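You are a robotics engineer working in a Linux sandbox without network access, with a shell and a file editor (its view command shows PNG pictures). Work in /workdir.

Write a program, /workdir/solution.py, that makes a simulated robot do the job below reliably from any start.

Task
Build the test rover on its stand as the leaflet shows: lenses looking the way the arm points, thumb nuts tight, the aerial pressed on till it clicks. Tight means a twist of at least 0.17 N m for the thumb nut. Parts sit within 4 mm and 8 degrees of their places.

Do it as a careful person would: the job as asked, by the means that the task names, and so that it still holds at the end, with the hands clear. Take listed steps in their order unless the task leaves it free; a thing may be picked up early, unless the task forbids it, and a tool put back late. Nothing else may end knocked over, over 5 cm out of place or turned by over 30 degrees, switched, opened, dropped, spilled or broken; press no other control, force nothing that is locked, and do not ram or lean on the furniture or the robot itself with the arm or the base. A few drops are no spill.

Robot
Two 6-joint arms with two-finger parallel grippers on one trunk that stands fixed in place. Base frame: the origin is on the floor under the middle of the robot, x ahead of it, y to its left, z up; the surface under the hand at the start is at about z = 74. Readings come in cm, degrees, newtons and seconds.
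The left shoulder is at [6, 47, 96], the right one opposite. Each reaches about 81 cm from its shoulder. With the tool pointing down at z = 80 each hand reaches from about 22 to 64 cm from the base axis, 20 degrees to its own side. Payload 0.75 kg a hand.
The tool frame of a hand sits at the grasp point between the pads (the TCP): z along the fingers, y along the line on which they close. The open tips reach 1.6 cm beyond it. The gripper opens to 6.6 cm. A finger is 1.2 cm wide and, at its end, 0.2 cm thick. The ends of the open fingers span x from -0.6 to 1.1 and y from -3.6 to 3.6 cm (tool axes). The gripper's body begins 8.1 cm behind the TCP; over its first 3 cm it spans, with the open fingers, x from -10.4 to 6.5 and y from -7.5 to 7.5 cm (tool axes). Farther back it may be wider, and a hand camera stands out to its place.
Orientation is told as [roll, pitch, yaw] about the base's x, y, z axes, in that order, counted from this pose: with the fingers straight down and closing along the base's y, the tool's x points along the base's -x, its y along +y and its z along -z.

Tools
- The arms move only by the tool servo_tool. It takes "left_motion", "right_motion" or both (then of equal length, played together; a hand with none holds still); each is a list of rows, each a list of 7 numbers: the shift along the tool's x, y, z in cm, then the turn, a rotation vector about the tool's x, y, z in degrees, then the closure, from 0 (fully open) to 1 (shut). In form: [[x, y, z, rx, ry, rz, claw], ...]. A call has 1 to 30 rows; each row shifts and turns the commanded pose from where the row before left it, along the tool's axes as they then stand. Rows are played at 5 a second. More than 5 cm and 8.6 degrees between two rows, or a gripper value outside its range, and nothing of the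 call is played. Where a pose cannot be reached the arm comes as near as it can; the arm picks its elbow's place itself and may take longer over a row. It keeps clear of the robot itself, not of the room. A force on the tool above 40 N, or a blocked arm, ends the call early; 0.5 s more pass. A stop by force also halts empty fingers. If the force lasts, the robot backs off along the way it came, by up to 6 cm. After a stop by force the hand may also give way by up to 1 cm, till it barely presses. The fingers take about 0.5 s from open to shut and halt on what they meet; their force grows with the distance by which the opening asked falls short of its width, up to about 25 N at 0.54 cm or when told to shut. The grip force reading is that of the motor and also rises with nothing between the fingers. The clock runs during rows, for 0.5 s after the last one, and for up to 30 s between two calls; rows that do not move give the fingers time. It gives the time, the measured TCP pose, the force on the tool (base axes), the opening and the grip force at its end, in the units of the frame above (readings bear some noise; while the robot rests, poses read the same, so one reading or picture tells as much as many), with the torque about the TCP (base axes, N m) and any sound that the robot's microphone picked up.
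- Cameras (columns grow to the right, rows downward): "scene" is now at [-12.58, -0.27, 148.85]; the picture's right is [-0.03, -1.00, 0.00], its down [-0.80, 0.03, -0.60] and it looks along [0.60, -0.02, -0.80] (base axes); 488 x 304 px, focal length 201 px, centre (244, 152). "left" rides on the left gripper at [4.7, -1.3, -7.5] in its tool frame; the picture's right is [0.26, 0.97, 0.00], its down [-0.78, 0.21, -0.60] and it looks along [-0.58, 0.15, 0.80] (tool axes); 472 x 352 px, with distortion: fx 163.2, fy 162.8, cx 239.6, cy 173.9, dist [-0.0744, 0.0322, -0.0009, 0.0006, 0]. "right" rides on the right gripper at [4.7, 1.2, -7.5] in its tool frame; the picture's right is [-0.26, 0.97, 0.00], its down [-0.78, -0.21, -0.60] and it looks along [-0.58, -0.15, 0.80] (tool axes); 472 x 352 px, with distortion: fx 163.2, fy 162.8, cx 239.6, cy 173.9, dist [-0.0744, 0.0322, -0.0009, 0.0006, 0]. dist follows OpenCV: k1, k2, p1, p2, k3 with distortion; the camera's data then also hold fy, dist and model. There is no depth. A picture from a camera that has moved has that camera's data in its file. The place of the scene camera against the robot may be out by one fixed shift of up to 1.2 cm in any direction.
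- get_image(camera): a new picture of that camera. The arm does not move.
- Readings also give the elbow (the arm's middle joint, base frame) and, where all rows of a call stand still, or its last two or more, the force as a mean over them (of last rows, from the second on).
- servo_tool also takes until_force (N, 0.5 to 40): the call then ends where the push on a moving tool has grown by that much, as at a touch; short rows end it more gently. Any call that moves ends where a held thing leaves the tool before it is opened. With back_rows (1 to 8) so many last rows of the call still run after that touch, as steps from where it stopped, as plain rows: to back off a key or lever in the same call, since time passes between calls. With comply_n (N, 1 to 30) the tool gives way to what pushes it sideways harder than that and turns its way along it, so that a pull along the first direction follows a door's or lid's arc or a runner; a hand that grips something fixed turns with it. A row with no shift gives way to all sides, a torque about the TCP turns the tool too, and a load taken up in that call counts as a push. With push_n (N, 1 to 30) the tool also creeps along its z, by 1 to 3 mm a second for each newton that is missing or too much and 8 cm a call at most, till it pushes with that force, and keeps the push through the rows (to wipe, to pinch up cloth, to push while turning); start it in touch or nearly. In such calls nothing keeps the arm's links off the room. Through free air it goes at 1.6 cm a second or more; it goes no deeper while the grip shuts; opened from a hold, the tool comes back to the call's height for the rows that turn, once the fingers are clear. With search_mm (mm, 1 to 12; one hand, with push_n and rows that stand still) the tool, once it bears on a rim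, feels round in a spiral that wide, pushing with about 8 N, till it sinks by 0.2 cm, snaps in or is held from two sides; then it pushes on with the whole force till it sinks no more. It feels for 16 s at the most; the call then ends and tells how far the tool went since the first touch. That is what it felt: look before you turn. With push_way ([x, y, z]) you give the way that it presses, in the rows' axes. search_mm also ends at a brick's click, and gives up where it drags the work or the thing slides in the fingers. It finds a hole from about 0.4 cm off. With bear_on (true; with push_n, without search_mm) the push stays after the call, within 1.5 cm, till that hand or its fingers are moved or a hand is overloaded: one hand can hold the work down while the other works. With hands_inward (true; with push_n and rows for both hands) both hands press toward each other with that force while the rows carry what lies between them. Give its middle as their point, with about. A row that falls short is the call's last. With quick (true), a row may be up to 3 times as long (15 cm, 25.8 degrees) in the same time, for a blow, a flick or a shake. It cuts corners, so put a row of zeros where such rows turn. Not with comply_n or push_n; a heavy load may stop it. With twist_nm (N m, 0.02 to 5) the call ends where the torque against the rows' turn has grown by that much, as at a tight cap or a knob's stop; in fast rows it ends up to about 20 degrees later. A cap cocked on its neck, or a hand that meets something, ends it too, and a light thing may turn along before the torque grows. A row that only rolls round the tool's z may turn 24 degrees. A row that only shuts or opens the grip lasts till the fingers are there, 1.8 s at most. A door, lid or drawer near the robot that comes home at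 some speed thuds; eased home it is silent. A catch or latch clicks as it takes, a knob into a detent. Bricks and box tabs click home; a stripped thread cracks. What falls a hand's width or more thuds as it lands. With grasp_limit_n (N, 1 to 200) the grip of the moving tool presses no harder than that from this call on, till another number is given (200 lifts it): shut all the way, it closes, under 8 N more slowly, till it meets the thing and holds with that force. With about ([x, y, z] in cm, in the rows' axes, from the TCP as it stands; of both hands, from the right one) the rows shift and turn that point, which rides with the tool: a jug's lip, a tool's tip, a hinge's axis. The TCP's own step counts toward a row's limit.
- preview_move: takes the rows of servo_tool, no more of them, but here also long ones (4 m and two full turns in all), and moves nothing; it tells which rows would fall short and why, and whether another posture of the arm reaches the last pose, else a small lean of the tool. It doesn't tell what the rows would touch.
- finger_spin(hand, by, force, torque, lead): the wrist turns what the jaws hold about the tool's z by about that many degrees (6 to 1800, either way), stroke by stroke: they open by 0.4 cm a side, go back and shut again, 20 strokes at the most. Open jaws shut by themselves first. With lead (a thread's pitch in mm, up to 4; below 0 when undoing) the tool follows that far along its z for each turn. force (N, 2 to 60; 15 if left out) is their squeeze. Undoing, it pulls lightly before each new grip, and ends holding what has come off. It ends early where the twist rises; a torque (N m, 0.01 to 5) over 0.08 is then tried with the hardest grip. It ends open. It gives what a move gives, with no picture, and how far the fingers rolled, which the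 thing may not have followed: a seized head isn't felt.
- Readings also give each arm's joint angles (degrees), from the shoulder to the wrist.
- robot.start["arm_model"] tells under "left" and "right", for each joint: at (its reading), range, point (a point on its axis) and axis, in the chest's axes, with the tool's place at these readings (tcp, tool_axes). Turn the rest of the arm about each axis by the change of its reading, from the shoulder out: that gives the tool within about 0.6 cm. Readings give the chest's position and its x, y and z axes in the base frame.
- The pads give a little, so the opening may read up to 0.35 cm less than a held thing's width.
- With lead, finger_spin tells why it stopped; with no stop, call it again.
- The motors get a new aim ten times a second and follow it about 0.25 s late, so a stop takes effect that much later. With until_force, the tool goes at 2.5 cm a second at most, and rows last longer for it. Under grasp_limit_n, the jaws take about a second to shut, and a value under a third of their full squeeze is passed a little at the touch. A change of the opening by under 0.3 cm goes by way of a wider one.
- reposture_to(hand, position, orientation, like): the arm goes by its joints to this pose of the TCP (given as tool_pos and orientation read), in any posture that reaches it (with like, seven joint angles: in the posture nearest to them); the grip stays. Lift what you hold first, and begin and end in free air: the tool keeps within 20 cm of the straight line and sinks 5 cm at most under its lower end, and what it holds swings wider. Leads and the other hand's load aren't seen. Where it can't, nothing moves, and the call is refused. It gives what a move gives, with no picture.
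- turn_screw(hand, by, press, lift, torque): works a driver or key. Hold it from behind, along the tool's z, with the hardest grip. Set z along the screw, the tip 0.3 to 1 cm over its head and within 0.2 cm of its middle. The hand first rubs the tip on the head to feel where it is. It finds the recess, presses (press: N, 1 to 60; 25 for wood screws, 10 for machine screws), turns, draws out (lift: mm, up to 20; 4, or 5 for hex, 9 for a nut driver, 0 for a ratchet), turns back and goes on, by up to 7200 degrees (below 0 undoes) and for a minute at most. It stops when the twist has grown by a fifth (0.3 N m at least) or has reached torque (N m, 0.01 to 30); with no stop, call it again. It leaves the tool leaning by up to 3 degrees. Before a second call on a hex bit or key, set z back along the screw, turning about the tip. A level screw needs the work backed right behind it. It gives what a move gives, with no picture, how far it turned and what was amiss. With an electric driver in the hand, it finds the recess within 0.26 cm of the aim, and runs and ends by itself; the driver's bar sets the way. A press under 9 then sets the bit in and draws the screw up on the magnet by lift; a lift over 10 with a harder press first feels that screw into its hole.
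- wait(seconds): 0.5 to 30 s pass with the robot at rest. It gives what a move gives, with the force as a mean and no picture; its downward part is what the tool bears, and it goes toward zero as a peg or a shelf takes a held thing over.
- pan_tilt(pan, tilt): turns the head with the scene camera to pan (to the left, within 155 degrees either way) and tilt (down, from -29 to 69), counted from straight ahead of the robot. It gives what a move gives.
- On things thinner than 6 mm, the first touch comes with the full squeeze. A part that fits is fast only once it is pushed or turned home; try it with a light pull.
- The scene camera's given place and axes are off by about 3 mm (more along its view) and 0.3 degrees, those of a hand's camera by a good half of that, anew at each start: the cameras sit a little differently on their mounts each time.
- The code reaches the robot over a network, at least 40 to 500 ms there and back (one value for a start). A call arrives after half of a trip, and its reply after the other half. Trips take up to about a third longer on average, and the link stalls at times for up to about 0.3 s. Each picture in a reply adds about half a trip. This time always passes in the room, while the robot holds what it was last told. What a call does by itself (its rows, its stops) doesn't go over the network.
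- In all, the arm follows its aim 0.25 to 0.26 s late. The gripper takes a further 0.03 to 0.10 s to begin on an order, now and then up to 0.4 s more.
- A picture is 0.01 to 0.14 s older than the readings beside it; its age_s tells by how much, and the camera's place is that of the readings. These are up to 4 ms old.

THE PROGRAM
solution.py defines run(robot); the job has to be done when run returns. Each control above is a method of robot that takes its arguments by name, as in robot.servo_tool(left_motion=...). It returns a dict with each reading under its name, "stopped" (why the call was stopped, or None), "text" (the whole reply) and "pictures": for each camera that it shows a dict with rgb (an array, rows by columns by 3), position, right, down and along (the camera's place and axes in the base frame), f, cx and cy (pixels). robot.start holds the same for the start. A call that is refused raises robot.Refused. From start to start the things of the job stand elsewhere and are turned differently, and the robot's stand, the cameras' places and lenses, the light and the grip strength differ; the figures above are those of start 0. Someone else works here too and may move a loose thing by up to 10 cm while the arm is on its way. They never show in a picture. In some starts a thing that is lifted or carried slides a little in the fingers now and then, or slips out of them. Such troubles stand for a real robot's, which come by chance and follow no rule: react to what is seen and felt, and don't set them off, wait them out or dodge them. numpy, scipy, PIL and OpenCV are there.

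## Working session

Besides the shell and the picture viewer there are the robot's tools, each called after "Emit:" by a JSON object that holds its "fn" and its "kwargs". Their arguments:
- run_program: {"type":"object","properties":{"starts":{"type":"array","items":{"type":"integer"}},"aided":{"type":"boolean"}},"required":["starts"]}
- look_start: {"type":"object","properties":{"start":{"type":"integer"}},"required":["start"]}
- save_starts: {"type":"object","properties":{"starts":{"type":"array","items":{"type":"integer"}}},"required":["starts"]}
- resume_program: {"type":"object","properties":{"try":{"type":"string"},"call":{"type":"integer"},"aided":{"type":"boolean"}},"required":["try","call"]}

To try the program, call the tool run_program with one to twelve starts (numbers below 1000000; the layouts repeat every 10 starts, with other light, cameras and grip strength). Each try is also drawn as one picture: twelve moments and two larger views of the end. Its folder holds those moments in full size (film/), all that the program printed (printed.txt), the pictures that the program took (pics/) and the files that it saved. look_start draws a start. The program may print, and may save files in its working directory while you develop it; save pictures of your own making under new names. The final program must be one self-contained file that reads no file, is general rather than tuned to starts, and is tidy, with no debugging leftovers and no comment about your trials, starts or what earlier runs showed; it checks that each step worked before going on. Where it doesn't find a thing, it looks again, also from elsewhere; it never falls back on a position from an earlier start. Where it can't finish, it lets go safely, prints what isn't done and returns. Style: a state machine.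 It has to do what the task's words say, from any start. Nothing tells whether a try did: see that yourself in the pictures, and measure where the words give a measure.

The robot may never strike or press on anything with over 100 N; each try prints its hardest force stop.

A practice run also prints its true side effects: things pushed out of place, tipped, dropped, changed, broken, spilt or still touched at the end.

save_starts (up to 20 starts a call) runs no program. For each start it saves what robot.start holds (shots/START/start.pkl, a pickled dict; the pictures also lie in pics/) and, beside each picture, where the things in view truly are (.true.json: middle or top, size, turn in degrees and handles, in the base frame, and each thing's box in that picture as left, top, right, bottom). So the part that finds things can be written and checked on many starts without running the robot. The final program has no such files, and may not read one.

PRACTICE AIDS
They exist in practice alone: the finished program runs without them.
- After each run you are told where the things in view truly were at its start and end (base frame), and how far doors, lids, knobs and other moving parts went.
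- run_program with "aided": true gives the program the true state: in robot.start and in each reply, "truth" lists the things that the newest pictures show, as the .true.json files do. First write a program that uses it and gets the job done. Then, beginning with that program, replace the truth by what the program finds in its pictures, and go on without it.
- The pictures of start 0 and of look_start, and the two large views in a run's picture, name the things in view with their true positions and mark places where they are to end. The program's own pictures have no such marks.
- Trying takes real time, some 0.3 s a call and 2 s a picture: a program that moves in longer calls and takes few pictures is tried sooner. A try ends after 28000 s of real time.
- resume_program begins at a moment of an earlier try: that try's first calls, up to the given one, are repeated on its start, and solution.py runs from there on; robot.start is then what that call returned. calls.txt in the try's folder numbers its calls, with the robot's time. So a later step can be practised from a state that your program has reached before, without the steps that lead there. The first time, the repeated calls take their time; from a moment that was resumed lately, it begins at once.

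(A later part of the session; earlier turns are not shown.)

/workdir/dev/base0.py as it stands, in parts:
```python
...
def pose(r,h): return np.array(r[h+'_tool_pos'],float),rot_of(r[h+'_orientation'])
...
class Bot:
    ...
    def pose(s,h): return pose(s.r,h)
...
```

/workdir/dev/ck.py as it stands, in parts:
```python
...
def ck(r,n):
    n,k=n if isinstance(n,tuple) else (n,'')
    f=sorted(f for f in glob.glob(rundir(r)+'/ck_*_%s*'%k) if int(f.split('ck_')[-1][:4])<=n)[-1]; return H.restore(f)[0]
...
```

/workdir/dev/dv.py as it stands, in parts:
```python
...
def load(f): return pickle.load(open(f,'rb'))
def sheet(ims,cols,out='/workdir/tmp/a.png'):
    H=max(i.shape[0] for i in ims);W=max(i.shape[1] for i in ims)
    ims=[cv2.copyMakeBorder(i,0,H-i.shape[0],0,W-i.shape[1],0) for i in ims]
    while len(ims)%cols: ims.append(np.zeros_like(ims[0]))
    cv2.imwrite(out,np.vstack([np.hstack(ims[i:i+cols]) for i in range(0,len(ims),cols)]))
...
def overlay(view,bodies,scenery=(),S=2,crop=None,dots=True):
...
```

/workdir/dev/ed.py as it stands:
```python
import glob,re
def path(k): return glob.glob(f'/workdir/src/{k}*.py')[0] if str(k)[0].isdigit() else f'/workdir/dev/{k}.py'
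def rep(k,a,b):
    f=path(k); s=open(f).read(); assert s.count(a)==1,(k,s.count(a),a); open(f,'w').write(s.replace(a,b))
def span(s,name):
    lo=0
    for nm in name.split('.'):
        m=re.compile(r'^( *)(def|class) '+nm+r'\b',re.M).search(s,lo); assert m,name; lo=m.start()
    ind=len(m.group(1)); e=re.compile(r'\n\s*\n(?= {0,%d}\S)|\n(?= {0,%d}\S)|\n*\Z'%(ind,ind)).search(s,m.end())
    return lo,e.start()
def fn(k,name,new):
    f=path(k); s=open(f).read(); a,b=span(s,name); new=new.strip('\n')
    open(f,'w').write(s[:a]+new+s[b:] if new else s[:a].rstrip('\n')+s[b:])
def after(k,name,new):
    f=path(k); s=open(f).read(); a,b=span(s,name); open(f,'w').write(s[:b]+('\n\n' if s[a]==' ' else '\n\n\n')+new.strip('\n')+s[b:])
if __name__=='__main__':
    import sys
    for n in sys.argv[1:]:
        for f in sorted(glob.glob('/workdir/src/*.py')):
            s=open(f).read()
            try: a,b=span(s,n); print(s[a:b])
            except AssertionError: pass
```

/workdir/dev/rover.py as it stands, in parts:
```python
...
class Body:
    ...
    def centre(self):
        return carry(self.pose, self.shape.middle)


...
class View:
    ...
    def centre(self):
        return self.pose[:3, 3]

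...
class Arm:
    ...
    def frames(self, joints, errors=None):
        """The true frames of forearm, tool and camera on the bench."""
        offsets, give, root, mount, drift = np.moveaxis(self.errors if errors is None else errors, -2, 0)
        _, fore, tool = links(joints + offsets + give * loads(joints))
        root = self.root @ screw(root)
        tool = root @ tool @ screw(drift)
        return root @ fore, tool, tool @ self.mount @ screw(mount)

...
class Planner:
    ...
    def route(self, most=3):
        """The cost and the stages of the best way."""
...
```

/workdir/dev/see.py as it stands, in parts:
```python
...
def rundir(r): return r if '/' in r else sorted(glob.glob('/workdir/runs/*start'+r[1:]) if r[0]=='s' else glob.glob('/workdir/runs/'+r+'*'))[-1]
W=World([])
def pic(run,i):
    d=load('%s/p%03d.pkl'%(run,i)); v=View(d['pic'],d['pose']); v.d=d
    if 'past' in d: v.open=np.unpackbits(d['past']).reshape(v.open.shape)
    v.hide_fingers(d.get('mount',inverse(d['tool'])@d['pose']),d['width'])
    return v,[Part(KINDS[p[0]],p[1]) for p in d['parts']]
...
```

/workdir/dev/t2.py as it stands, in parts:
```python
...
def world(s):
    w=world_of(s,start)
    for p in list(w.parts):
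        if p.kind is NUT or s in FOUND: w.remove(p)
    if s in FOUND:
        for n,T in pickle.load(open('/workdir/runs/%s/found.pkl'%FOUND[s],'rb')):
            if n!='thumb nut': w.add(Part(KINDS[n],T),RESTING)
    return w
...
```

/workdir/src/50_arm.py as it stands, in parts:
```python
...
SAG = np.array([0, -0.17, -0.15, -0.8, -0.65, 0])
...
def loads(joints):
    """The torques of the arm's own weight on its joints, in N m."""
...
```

```bash
cd /workdir/dev; ./l2 038s120 34 60 | grep -v "admit \(sol\|bat\|com\|cor\|dis\|mas\|red\|cam\|thu\|dec\|cha\)" | cut -c1-150; ./l2 038s120 205 345 | grep -v "in_hand F" | cut -c1-170 | head -70
```

```text
34 look 16 right .81 c1.7 1.58
34 admit wheel leg [.8 32. 5.4] .90 up 1.00
34 admit wheel leg [7.2 24. 5.3] .79 up 1.00
34 admit wheel leg [7.2 32. 5.4] .85 up 1.00
34 admit wheel leg [-2.5 49.3 3.8] .91 up 1.00
34 admit wheel leg [-5.5 21.6 3.8] .90 up .50
36 look 17 right .89 c.8 .44
38 look 18 right .89 c.5 .19
40 look 19 right .83 c.7 .52
40 admit wheel leg [-11.4 -17.6 13.6] .86 up .17
40 INSPECT battery aside (-.44, -.48)
42 look 20 right .82 c.1 .05
45 look 21 right .86 c.6 .17
45 route inf (0.7s) []
45 TROUBLE no way to bring it there in ['plan']
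47 look 22 right .84 c.1 .07
49 look 23 right .81 c.5 .26
51 look 24 right .89 c.4 .10
53 look 25 right .86 c.2 .09
53 INSPECT thumb nut aside (-.44, -.48)
55 look 26 right .90 c.2 .08
57 look 27 right .87 c.2 .19
57 PICK thumb nut aside (-.44, -.48)
207 look 68 left .88 c.1 .02 .85/77 m[-.6 -2.3 .7 .05 -.02 .06] 
207 SEATED? wheel leg [.3 -2.1 .5 -.06 .08 .22]
210 look 69 left .82 c.1 .09
212 look 70 left .88 c.2 .06
214 look 71 left .85 c.3 .10
214 admit wheel leg [-9.6 20.6 2.1] .89 up -.28
214 route 41.9 (1.5s) [('left', 2.15, 'REST', 'tilt 30'), ('left', 2.15, 'AIR', 'tilt 45'), ('right', 2.7, 'REST', 'tilt 45'), ('right', 2.1
214 PICK wheel leg (0, 5.53)
217 look 72 left .74 c.3 .20 .82/111 m[-.3 .1 -.3 -.02 -.03 -0.] 
219 approach l err [-.2 -.2 -0. -.02 -.02 -.02]
220 look 73 left .82 c.1 .02 .86/110 m[-.6 -.2 -.6 .02 -.05 -.01] 
223 approach l err [-.2 0. .3 .11 .18 .03]
226 look 74 left .81 c.8 1.08 .77/68 m[-1.2 -5.4 .5 1.38 -.44 -.59] 
226 route 37.0 (0.4s) [('left', 2.07, 'REST', 'tilt 25'), ('left', 2.7, 'AIR', 'tilt 46'), ('right', 2.15, 'SEAT', 'tilt 45')]
226 SET_DOWN wheel leg (0, 5.53)
227 STOPPED stopped in row 5 (left hand): the force on the tool passed its limit at 40 N (the readings are from after the stop); the command
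227 TROUBLE stopped in row 5 (left hand): the force on the tool passed its limit at 40 N (the readings are from after the stop); the command
229 look 75 left .79 c1.3 2.11 .47/78 m[.2 .5 -1.8 1.99 -1.07 .47] 
229 in_hand True [-4.8 -5. 7.6 .15 -.08 -.27] [.52 .48 .46 .76 .43]
230 look 76 left .85 c.1 .02 .79/70 m[.3 .2 .1 -.08 .17 -.15] 
230 route 39.9 (0.5s) [('left', 2.07, 'REST', 'tilt 20'), ('left', 2.7, 'AIR', 'tilt 46'), ('right', 2.15, 'SEAT', 'tilt 45')]
230 SET_DOWN wheel leg (0, 5.53)
233 look 77 left .81 c.3 .30 .76/84 m[-.2 .1 -.5 .18 -.04 -.18] 
236 approach l err [-0. .4 .5 .15 .5 -.52]
236 TROUBLE something is in the way in ['set_down', 'lower', 'approach']
238 look 78 left .80 c.1 .06 .71/85 m[-.2 -.5 -.1 .1 -.02 .01] 
238 route 39.1 (0.9s) [('left', 2.07, 'REST', 'tilt 19'), ('left', 2.7, 'AIR', 'tilt 46'), ('right', 2.15, 'SEAT', 'tilt 45')]
238 SET_DOWN wheel leg (0, 5.53)
240 look 79 left .81 c.1 .04 .78/89 m[-.2 0. .2 0. -.04 .01] 
243 approach l err [.1 .1 -.1 -.03 .07 -.14]
245 look 80 left .79 c.0 .06 .86/88 m[-.2 -.1 0. .01 .05 .03] 
246 look 81 right none c.0 .00
253 sink l to 0,0 : (328) 1,-1,320 -2,-4,268 2,-12,223 -3,-3,209 1,-2,176 7,-5,166 10,-4,152 lag .33/0.31 [-.1 -.3 .1]
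254 look 82 left .75 c.1 .02 .72/91 m[.1 3.1 -.1 -.2 -.02 .13] 
255 look 83 right none c.0 .00
261 sink l to -5,0 : (278) -7,13,224 0,6,181 8,5,172 -3,-13,133 lag .08/0.31 [0. -.6 -.2]
262 look 84 left .77 c.1 .05 .68/79 m[-.1 1.1 .3 -.07 .04 .26] 
263 look 85 right none c.0 .00
268 sink l to -5,0 : (164) -5,-11,136 -6,-13,95 -6,-15,57 -5,-19,31 4,-18,25 lag .64/0.47 [-.1 .1 -.1]
269 wiggle () F[-4 2 7] 
270 look 86 left .75 c.1 .04 .73/77 m[-.1 -1.2 -1.3 .05 .08 .13] 
271 look 87 right none c.0 .00
276 sink l to -5,0 : (46) 4,-4,34 5,-4,30 8,-6,28 lag .78/0.47 [-.1 -.7 -0.]
277 wiggle () F[-7 2 12] 
278 look 88 left .77 c.0 .04 .73/77 m[.4 .3 -.6 -.09 .1 .22] 
279 look 89 right none c.0 .00
284 sink l to -5,0 : (49) 10,-15,43 11,-16,43 13,-18,39 lag .81/0.46 [-0. -.7 -.4]
285 wiggle () F[-12 3 11] 
286 look 90 left .76 c.1 .03 .64/91 m[.4 .2 -.7 -.07 .07 .18] 
287 look 91 right none c.0 .00
297 sink l to -5,5 : (289) -11,3,248 -3,6,226 1,0,199 4,1,179 2,-1,154 2,-1,121 lag .03/0.30 [-0. -.2 -.1]
298 look 92 left .77 c.1 .03 .70/92 m[.1 -.2 .1 .09 -.03 -0.] 
299 look 93 right none c.0 .00
302 sink l to -5,5 : (120) 11,-5,83 12,-4,53 18,-3,50 lag .58/0.46 [.1 -.8 -.3]
303 wiggle () F[0 0 8] 
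304 look 94 left .78 c.1 .02 .69/96 m[.4 -0. -.3 .01 .05 .03] 
305 look 95 right none c.0 .00
310 sink l to -5,5 : (51) 24,-1,44 26,-2,40 28,-4,38 lag .78/0.46 [-.3 -1.2 -.2]
311 wiggle () F[-3 1 13] 
312 look 96 left .84 c.1 .04 .75/91 m[-.6 .3 -1.1 -.09 .01 .17] 
313 look 97 right none c.0 .00
318 sink l to -5,5 : (68) 18,-13,55 27,-12,55 30,-12,50 lag .78/0.46 [-.3 -1.1 -.2]
319 wiggle () F[-6 3 10] 
320 look 98 left .84 c.1 .02 .75/85 m[1. .5 -2.5 -.18 .15 .13] 
321 look 99 right none c.0 .00
327 sink l to -5,5 : (290) 4,3,261 7,3,251 lag .32/0.30 [-.2 -.4 0.]
328 look 100 left .85 c.1 .03 .79/78 m[.4 -2.1 -.2 .14 .02 -.03] 
329 look 101 right none c.0 .00
336 sink l to -10,0 : (324) -12,2,292 -9,2,246 -4,3,237 5,0,216 10,-2,197 lag .34/0.30 [-.2 -.4 -.2]
337 look 102 left .83 c.0 .03 .65/84 m[.2 .5 -.1 .1 .02 .08] 
```

```bash
cd /workdir/dev; ./l2 038s120 0 34 | grep look | cut -c1-40 | paste - - - -; ./py see.py 038_start120 17 19 73 74 75 81 S=1.3 n=2
```

```text
1 look 1 left .69 c2.6 .55	2 look 2 right .84 c7.3 .71	7 look 3 left .76 c.6 .37	9 look 4 left .86 c.5 .41
11 look 5 left .82 c.1 .13	13 look 6 left .54 c.5 .64	15 look 7 left .58 c.6 .40	17 look 8 left .81 c.4 .13
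20 look 9 right .84 c1.2 .62	22 look 10 right .79 c.6 .14	24 look 11 right .87 c.3 .11	26 look 12 right .80 c.3 .07
28 look 13 right .86 c.3 .05	30 look 14 right .82 c.2 .18	32 look 15 right .70 c2.6 2.29	34 look 16 right .81 c1.7 1.58
```

View /workdir/tmp/a.png

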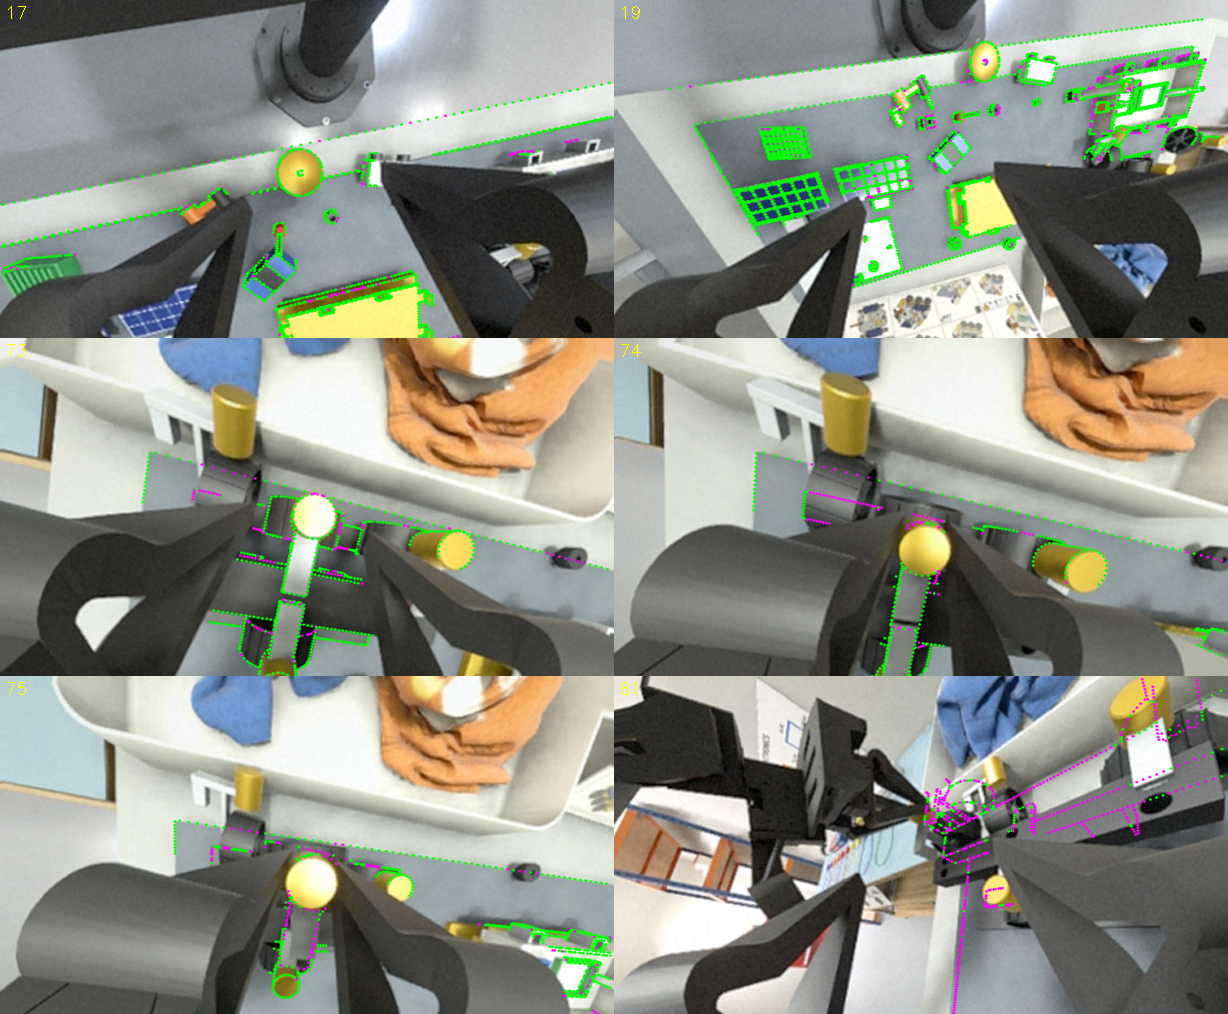

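```bash
cd /workdir/dev; cat > t4.py <<'EOF'
from ck import *
L=load(rundir('038_start120')+'/moves.pkl'); b=ck('038_start120',214); a=b.world.arms[0]
for m in L:
    if 222<=m['n']<=228: print(m['n'],m['by'],m['q0'].round(1),m['q'].round(1),a.frames(m['q'])[1][:3,3],m['F'],len(m['aims']))
print(b.route[0].station.pose[:3,3], LOWEST)
run=rundir('038_start120'); v,parts=pic(run,20); p=[p for p in parts if p.kind is LEG and p.centre[2]>10][0]
sheet([overlay(pic(run,i)[0],[p],S=1) for i in (15,17,18,19)]+[overlay(pic(run,i)[0],W.fixed,S=1) for i in (15,6)],3)
EOF
./py t4.py
```

```text
222 aim [-32.3  52.6  49.4  16.9  53.7 138.5] [-32.2  53.8  48.7  17.5  52.6 138.5] [ 7.95 31.81 10.07] [-8.8, 5.6, 0.3] 1
223 aim [-32.2  53.8  48.7  17.5  52.6 138.5] [-31.6  55.4  46.7  16.8  53.  138.8] [ 8.52 32.14  9.42] [-10.8, 5.8, 0.8] 1
224 take [-31.6  55.4  46.7  16.8  53.  138.8] [-31.6  55.8  46.   16.8  53.5 139. ] [ 8.58 32.15  9.34] [-9.7, 6.0, 0.5] 5
225 trace [-31.6  55.8  46.   16.8  53.5 139. ] [-31.7  55.6  42.2  13.6  62.4 142.4] [ 7.15 32.32 10.68] [-8.8, 5.3, -28.3] 7
227 trace [-31.6  55.6  42.1  13.6  62.5 142.6] [-30.9  50.8  50.9  10.5  60.  147.3] [ 5.43 33.31 10.65] [-13.8, 8.2, -0.7] 4
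228 trace [-30.9  50.8  50.9  10.5  60.  147.3] [-31.   47.5  45.2  10.5  66.4 148. ] [ 5.93 33.14 17.15] [3.9, -1.4, -3.5] 6
[-5.99 -0.45  8.37] [-100  -95   24 -165   10 -168]
```

View /workdir/tmp/a.png

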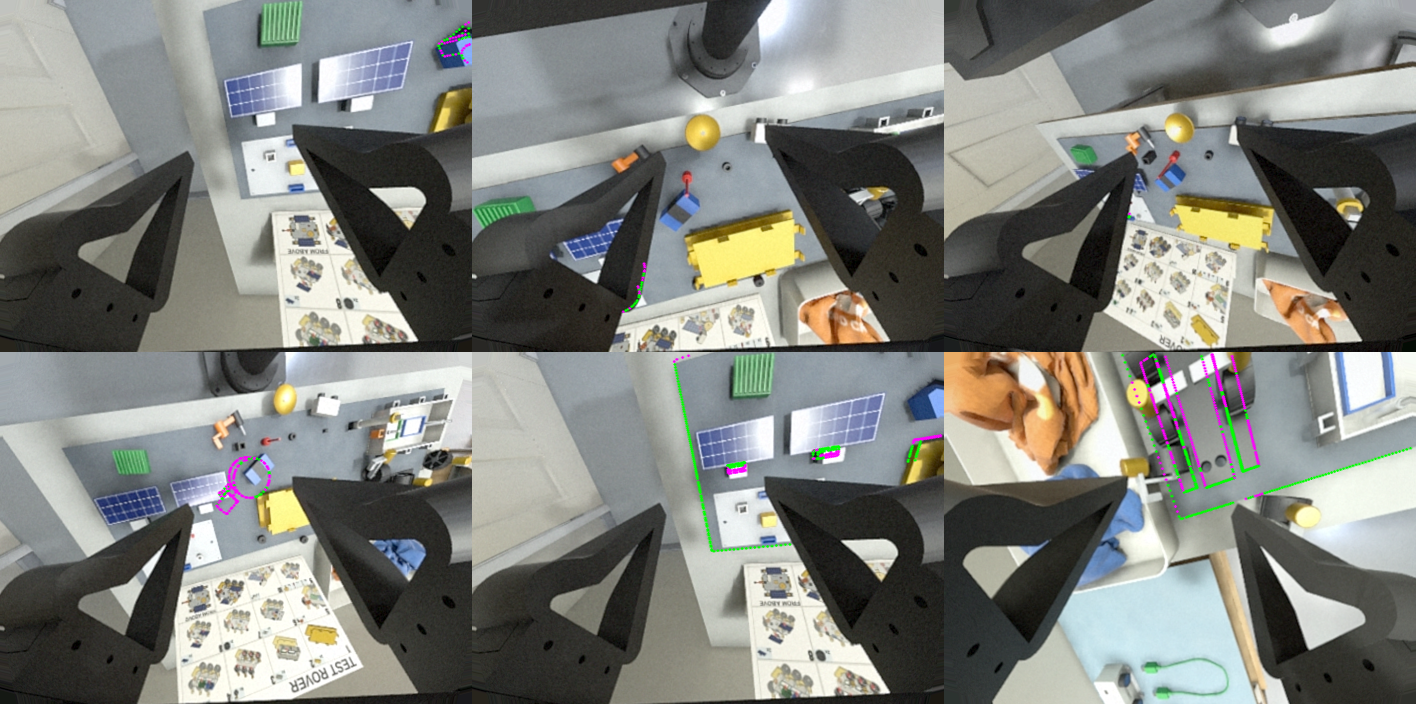

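```bash
cd /workdir/dev; ./l2 038s127 971 1091 | grep "stroke" | tail -7 | cut -c1-150; ./l2 038s120 907 1000 | grep "stroke" | tail -6 | cut -c1-150; ./l2 038s123 194 203 | cut -c1-150;  ./l2 038s123 338 342 | cut -c1-150; ./l2 038s127 636 660 | cut -c1-170;  ./l2 038s127 292 303 | cut -c1-170; cat > t4.py <<'EOF'
from ck import *
L=load(rundir('038_start123')+'/moves.pkl'); b=ck('038_start123',190)
for m in L:
    a=b.world.arms[m['side']=='right']
    if 195<=m['n']<=198 or 338<=m['n']<=341: print(m['n'],m['by'],m['aims'][-1].round(1),m['q'].round(1),a.frames(m['q'])[1][:3,3],m['F'],len(m['aims']))
EOF
./py t4.py
```

```text
1052 stroke 15 180 46 False [-.06 .03 -.17] 2.39 [.01, .09, .15] 
1058 stroke 0 18 46 True [-.02 -.11 -.03] 2.36 [-.07, .07, -.1] row 4 (right hand): the torque grew by the amount asked; the commanded pose 
1064 stroke 15 180 46 False [-.14 .56 .01] 2.36 [.1, -.16, .2] 
1070 stroke 0 108 46 True [-.14 -.86 -.01] 2.22 [-.1, .01, -.37] row 15 (right hand): the torque grew by the amount asked; the commanded pos
1076 stroke 15 48 46 True [-.02 .15 .04] 2.36 [-.1, .1, -.09] row 9 (right hand): the torque grew by the amount asked; the commanded pose is
1082 stroke 30 90 46 False [-.05 .46 -.06] 2.38 [-.08, .05, .29] 
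1088 stroke 23 36 46 True [.01 .12 -.04] 2.36 [.0, .1, -.06] row 10 (right hand): the torque grew by the amount asked; the commanded pose is
965 stroke 0 270 46 False [-.03 .07 -.24] 2.32 [-.08, .26, .13] 
972 stroke 0 270 46 False [-.01 0. .03] 2.37 [.0, -.07, .16] 
979 stroke 0 270 46 False [-.02 -0. -0.] 2.37 [-.04, -.07, .22] 
985 stroke 0 12 46 True [-.14 .06 -.13] 2.35 [.01, .07, -.16] row 3 (right hand): the torque grew by the amount asked; the commanded pose is
991 stroke 15 12 46 True [-.16 -.03 -.32] 2.35 [-.02, -.06, -.19] row 3 (right hand): the torque grew by the amount asked; the commanded pos
997 stroke 30 12 46 True [-.03 .15 -.21] 2.35 [.01, -.06, -.15] row 3 (right hand): the torque grew by the amount asked; the commanded pose 
194 look 59 left .82 c.3 .08 .94/274 m[.1 -.4 .5 .1 .02 -.05] 
194 route 2.5 (0.1s) [('left', .26, 'SEAT', 'tilt 37')]
194 FIT chassis (-.44, -.48)
196 look 60 left .96 c.5 .19 .98/295 m[-.1 -.6 .1 -.03 -.04 .12] 
198 approach l err [.3 .1 -0. -.07 .18 -.72]
198 TROUBLE something is in the way in ['fit', 'lower', 'approach']
200 look 61 left .97 c.2 .13 .98/276 m[.1 .3 -.1 -.09 .02 -.1] 
200 route 5.9 (0.0s) [('left', .26, 'SEAT', 'tilt 37')]
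200 FIT chassis (-.44, -.48)
202 look 62 left .97 c.1 .07 .97/295 m[0. -.2 .1 -.04 .03 -.05] 
338 look 102 left .89 c.2 .20 .90/39 m[-0. -.1 0. -.09 .15 -.04] 
341 approach l err [.4 .1 .2 -.04 .14 -.84]
341 TROUBLE something is in the way in ['fit', 'lower', 'approach']
636 look 179 left .88 c.2 .11 .83/81 m[-.1 .2 .1 .05 .03 -.03] 
641 sink r to 0,0 : (339) -5,16,314 -4,0,275 1,5,253 -9,12,203 -5,15,202 lag .41/0.34 [.4 -.4 .3]
642 look 180 right .76 c.0 .05 .68/82 m[.4 -.5 -.1 -.07 -.03 .05] 
643 look 181 left .84 c.1 .05 .68/68 m[-.3 .3 -.2 .06 .02 -.03] 
643 in_hand False [0. 0. 0. 0. 0. 0.] [.71 .69 .4 .57 .44]
649 sink r to 0,-5 : (323) -9,3,270 -2,-3,246 3,1,220 1,1,212 lag .40/0.34 [.6 -.6 0.]
650 look 182 right .72 c.0 .04 .41/85 m[.9 -.7 -.4 .05 .05 .08] 
651 look 183 left .75 c.0 .03 .38/65 m[-.2 .4 .1 .03 .03 -.03] 
651 in_hand True [-2.4 10.2 -.2 -.3 -.07 .05] [.43 .65 .49 .75 .44]
652 look 184 right .77 c.0 .03 .73/88 m[.9 -.5 -.1 -.01 .02 .01] 
653 look 185 left .86 c.0 .02 .70/70 m[-.2 .3 .1 .01 -.03 .02] 
655 TROUBLE out of reach in ['fit', 'lower', 'sink', 'step']
657 look 186 right .82 c.1 .07 .83/95 m[-.8 2. -.5 -.11 -.1 -.16] 
658 look 187 left .86 c.2 .07 .71/29 m[-.1 .2 -.3 -0. .03 -.02] 
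658 route 4.2 (0.1s) [('right', 2.09, 'SEAT', 'tilt 37')]
658 FIT wheel leg (7.8, -5.53)
293 approach l err [.5 .4 -.4 -.21 -.08 -.54]
294 look 85 left .79 c.1 .04 .84/81 m[.2 .1 -.1 -.02 .01 .02] 
297 approach l err [.4 .5 .2 -.14 .1 -.36]
300 look 86 left .58 c.6 .22 .38/111 m[1.4 -3.7 2.2 .49 -.07 -.13] 
300 in_hand True [-1.4 13.3 1.3 -.77 -.07 -.19] [.26 .62 .37 .6 .27]
301 look 87 left .89 c.3 .05 .85/94 m[-4.4 2. -.8 -.11 -.25 -.02] 
301 TROUBLE it has turned in the fingers in ['pick', 'watch']
302 look 88 left .90 c.2 .03 .87/99 m[-.3 .1 .1 .02 -.01 -.02] 
302 route 29.3 (0.4s) [('left', 2.13, 'AIR', 'tilt 41'), ('right', 2.7, 'REST', 'tilt 45'), ('right', 2.15, 'SEAT', 'tilt 30')]
302 HAND_OVER wheel leg (0, 5.53)
195 trace [ -34.1   59.2   34.1  -35.    64.7 -111.9] [ -34.5   59.8   36.2  -34.3   64.2 -111.3] [ 3.86  2.76 11.25] [-11.5, 7.6, -2.3] 18
197 aim [ -33.8   61.    31.3  -35.3   65.6 -112.5] [ -34.    61.9   33.   -34.5   65.5 -111.8] [ 4.43  2.93 10.75] [-12.6, 7.9, -1.8] 1
198 aim [ -33.8   61.3   33.   -35.8   64.4 -111.4] [ -34.    62.2   34.3  -35.    64.  -111. ] [4.45 2.91 9.86] [3.7, -3.0, -1.6] 1
339 trace [-45.1  58.8  28.6  29.   65.6 131.2] [-45.4  61.2  26.5  28.3  67.2 132.2] [ 9.28  6.99 14.91] [4.1, -3.5, 0.1] 2
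340 aim [-45.1  58.7  29.7  29.2  64.6 130.6] [-45.3  61.2  28.7  28.5  65.8 131.4] [ 9.19  7.12 13.65] [7.2, -6.4, -0.2] 1
341 aim [-45.1  58.4  31.8  29.7  62.8 129.5] [-45.3  61.1  32.   29.6  63.2 129.5] [ 9.16  7.29 11.98] [13.0, -12.5, -3.2] 1
```

```bash
cd /workdir/dev; sed -n 8,16p ../src/50_arm.py; ./py ed.py loads; cat > t4.py <<'EOF'
from ck import *
for r in sorted(glob.glob('/workdir/runs/03[68]*')):
  L=load(r+'/moves.pkl')
  for side in('left','right'):
    M=[m for m in L if m['side']==side and m['by']=='aim']; q=np.array([m['q'] for m in M]); q0=np.array([m['q0'] for m in M]); a=np.array([m['aims'][-1] for m in M]); ld=loads(q); o=''
    for j in range(5):
        k=abs(q-q0)[:,j]>.25; s=np.sign(q-q0)[k,j]; y=(a-q)[k,j]; A=np.c_[ld[k,j],s] if j in(1,2) else np.c_[s]; w=np.ones(len(y))
        if j not in(1,2): y=y-SAG[j]*ld[k,j]
        for _ in range(8): c=np.linalg.lstsq(A*w[:,None],y*w,rcond=None)[0]; e=y-A@c; w=1/np.sqrt(1+(e/.1)**2)
        o+=' | %s %.2f'%(' '.join('%.2f'%x for x in c),1.5*np.median(abs(e)))
    print(r[-3:],side[0],len(M),o)
EOF
./py t4.py
```

```text
JOINT_ENDS = np.array([LOWEST - 5, (174, 69.9, 177, 174, 125.5, 174)])
PARKED = np.array([0, -25, 100, 0, 100, 0.])
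WIDE_OPEN = 6.6
# A joint stays this far behind its aim for friction, and by so much for each N m of weight.
FRICTION = np.array([0.2, 0.65, 0.5, 0.16, 0.25, 0.25])
SAG = np.array([0, -0.17, -0.15, -0.8, -0.65, 0])
# A joint pulls with so many N m for each degree that it is off its aim.
STIFFNESS = np.array([1.2, 3, 3, 0.85, 1, 0.25])

def loads(joints):
    """The torques of the arm's own weight on its joints, in N m."""
    waist, shoulder, elbow, roll, wrist, _ = np.radians(np.moveaxis(joints, -1, 0))
    out, up = np.sin(shoulder + elbow), np.cos(shoulder + elbow)
    on_elbow = 3.4 * out + 0.8 * (out * np.cos(wrist) + up * np.sin(wrist) * np.cos(roll))
    return np.stack([0 * waist, on_elbow + 5.7 * np.sin(shoulder + np.radians(ELBOW_SET)), on_elbow,
                     -0.8 * out * np.sin(wrist) * np.sin(roll),
                     0.8 * (up * np.sin(wrist) + out * np.cos(wrist) * np.cos(roll)), 0 * waist], -1)
100 l 144  | 0.25 0.08 | -0.17 0.76 0.10 | -0.17 0.35 0.18 | 0.07 0.28 | 0.12 0.29
100 r 143  | 0.26 0.07 | -0.15 0.68 0.17 | -0.19 0.45 0.24 | 0.06 0.20 | 0.12 0.21
104 l 29  | 0.24 0.07 | -0.07 0.08 0.11 | -0.21 0.22 0.30 | 0.09 0.31 | 0.19 0.16
104 r 285  | 0.24 0.11 | -0.10 0.28 0.15 | -0.18 0.41 0.20 | 0.03 0.20 | 0.12 0.29
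105 l 186  | 0.26 0.09 | -0.18 0.85 0.15 | -0.19 0.46 0.29 | -0.00 0.37 | 0.03 0.33
105 r 197  | 0.19 0.09 | -0.14 0.55 0.14 | -0.18 0.41 0.25 | 0.08 0.19 | 0.14 0.26
106 l 229  | 0.24 0.08 | -0.17 0.67 0.14 | -0.17 0.34 0.20 | 0.02 0.24 | 0.15 0.24
106 r 178  | 0.24 0.11 | -0.15 0.57 0.15 | -0.20 0.34 0.28 | 0.03 0.24 | 0.17 0.31
120 l 192  | 0.26 0.07 | -0.18 0.88 0.16 | -0.17 0.39 0.23 | 0.03 0.28 | 0.16 0.30
120 r 325  | 0.27 0.09 | -0.14 0.58 0.16 | -0.18 0.43 0.26 | 0.07 0.20 | 0.10 0.28
123 l 181  | 0.25 0.08 | -0.12 0.32 0.10 | -0.17 0.37 0.24 | 0.03 0.35 | 0.13 0.31
123 r 240  | 0.23 0.11 | -0.17 0.82 0.20 | -0.17 0.37 0.20 | 0.05 0.19 | 0.22 0.28
127 l 147  | 0.20 0.08 | -0.10 0.28 0.11 | -0.21 0.32 0.30 | -0.13 0.41 | -0.06 0.31
127 r 961  | 0.30 0.07 | -0.15 0.60 0.19 | -0.16 0.41 0.28 | 0.01 0.26 | 0.04 0.27
129 l 282  | 0.28 0.07 | -0.15 0.60 0.18 | -0.19 0.42 0.30 | 0.01 0.29 | 0.10 0.25
129 r 728  | 0.32 0.06 | -0.18 0.87 0.16 | -0.18 0.36 0.28 | -0.01 0.33 | 0.10 0.25
```

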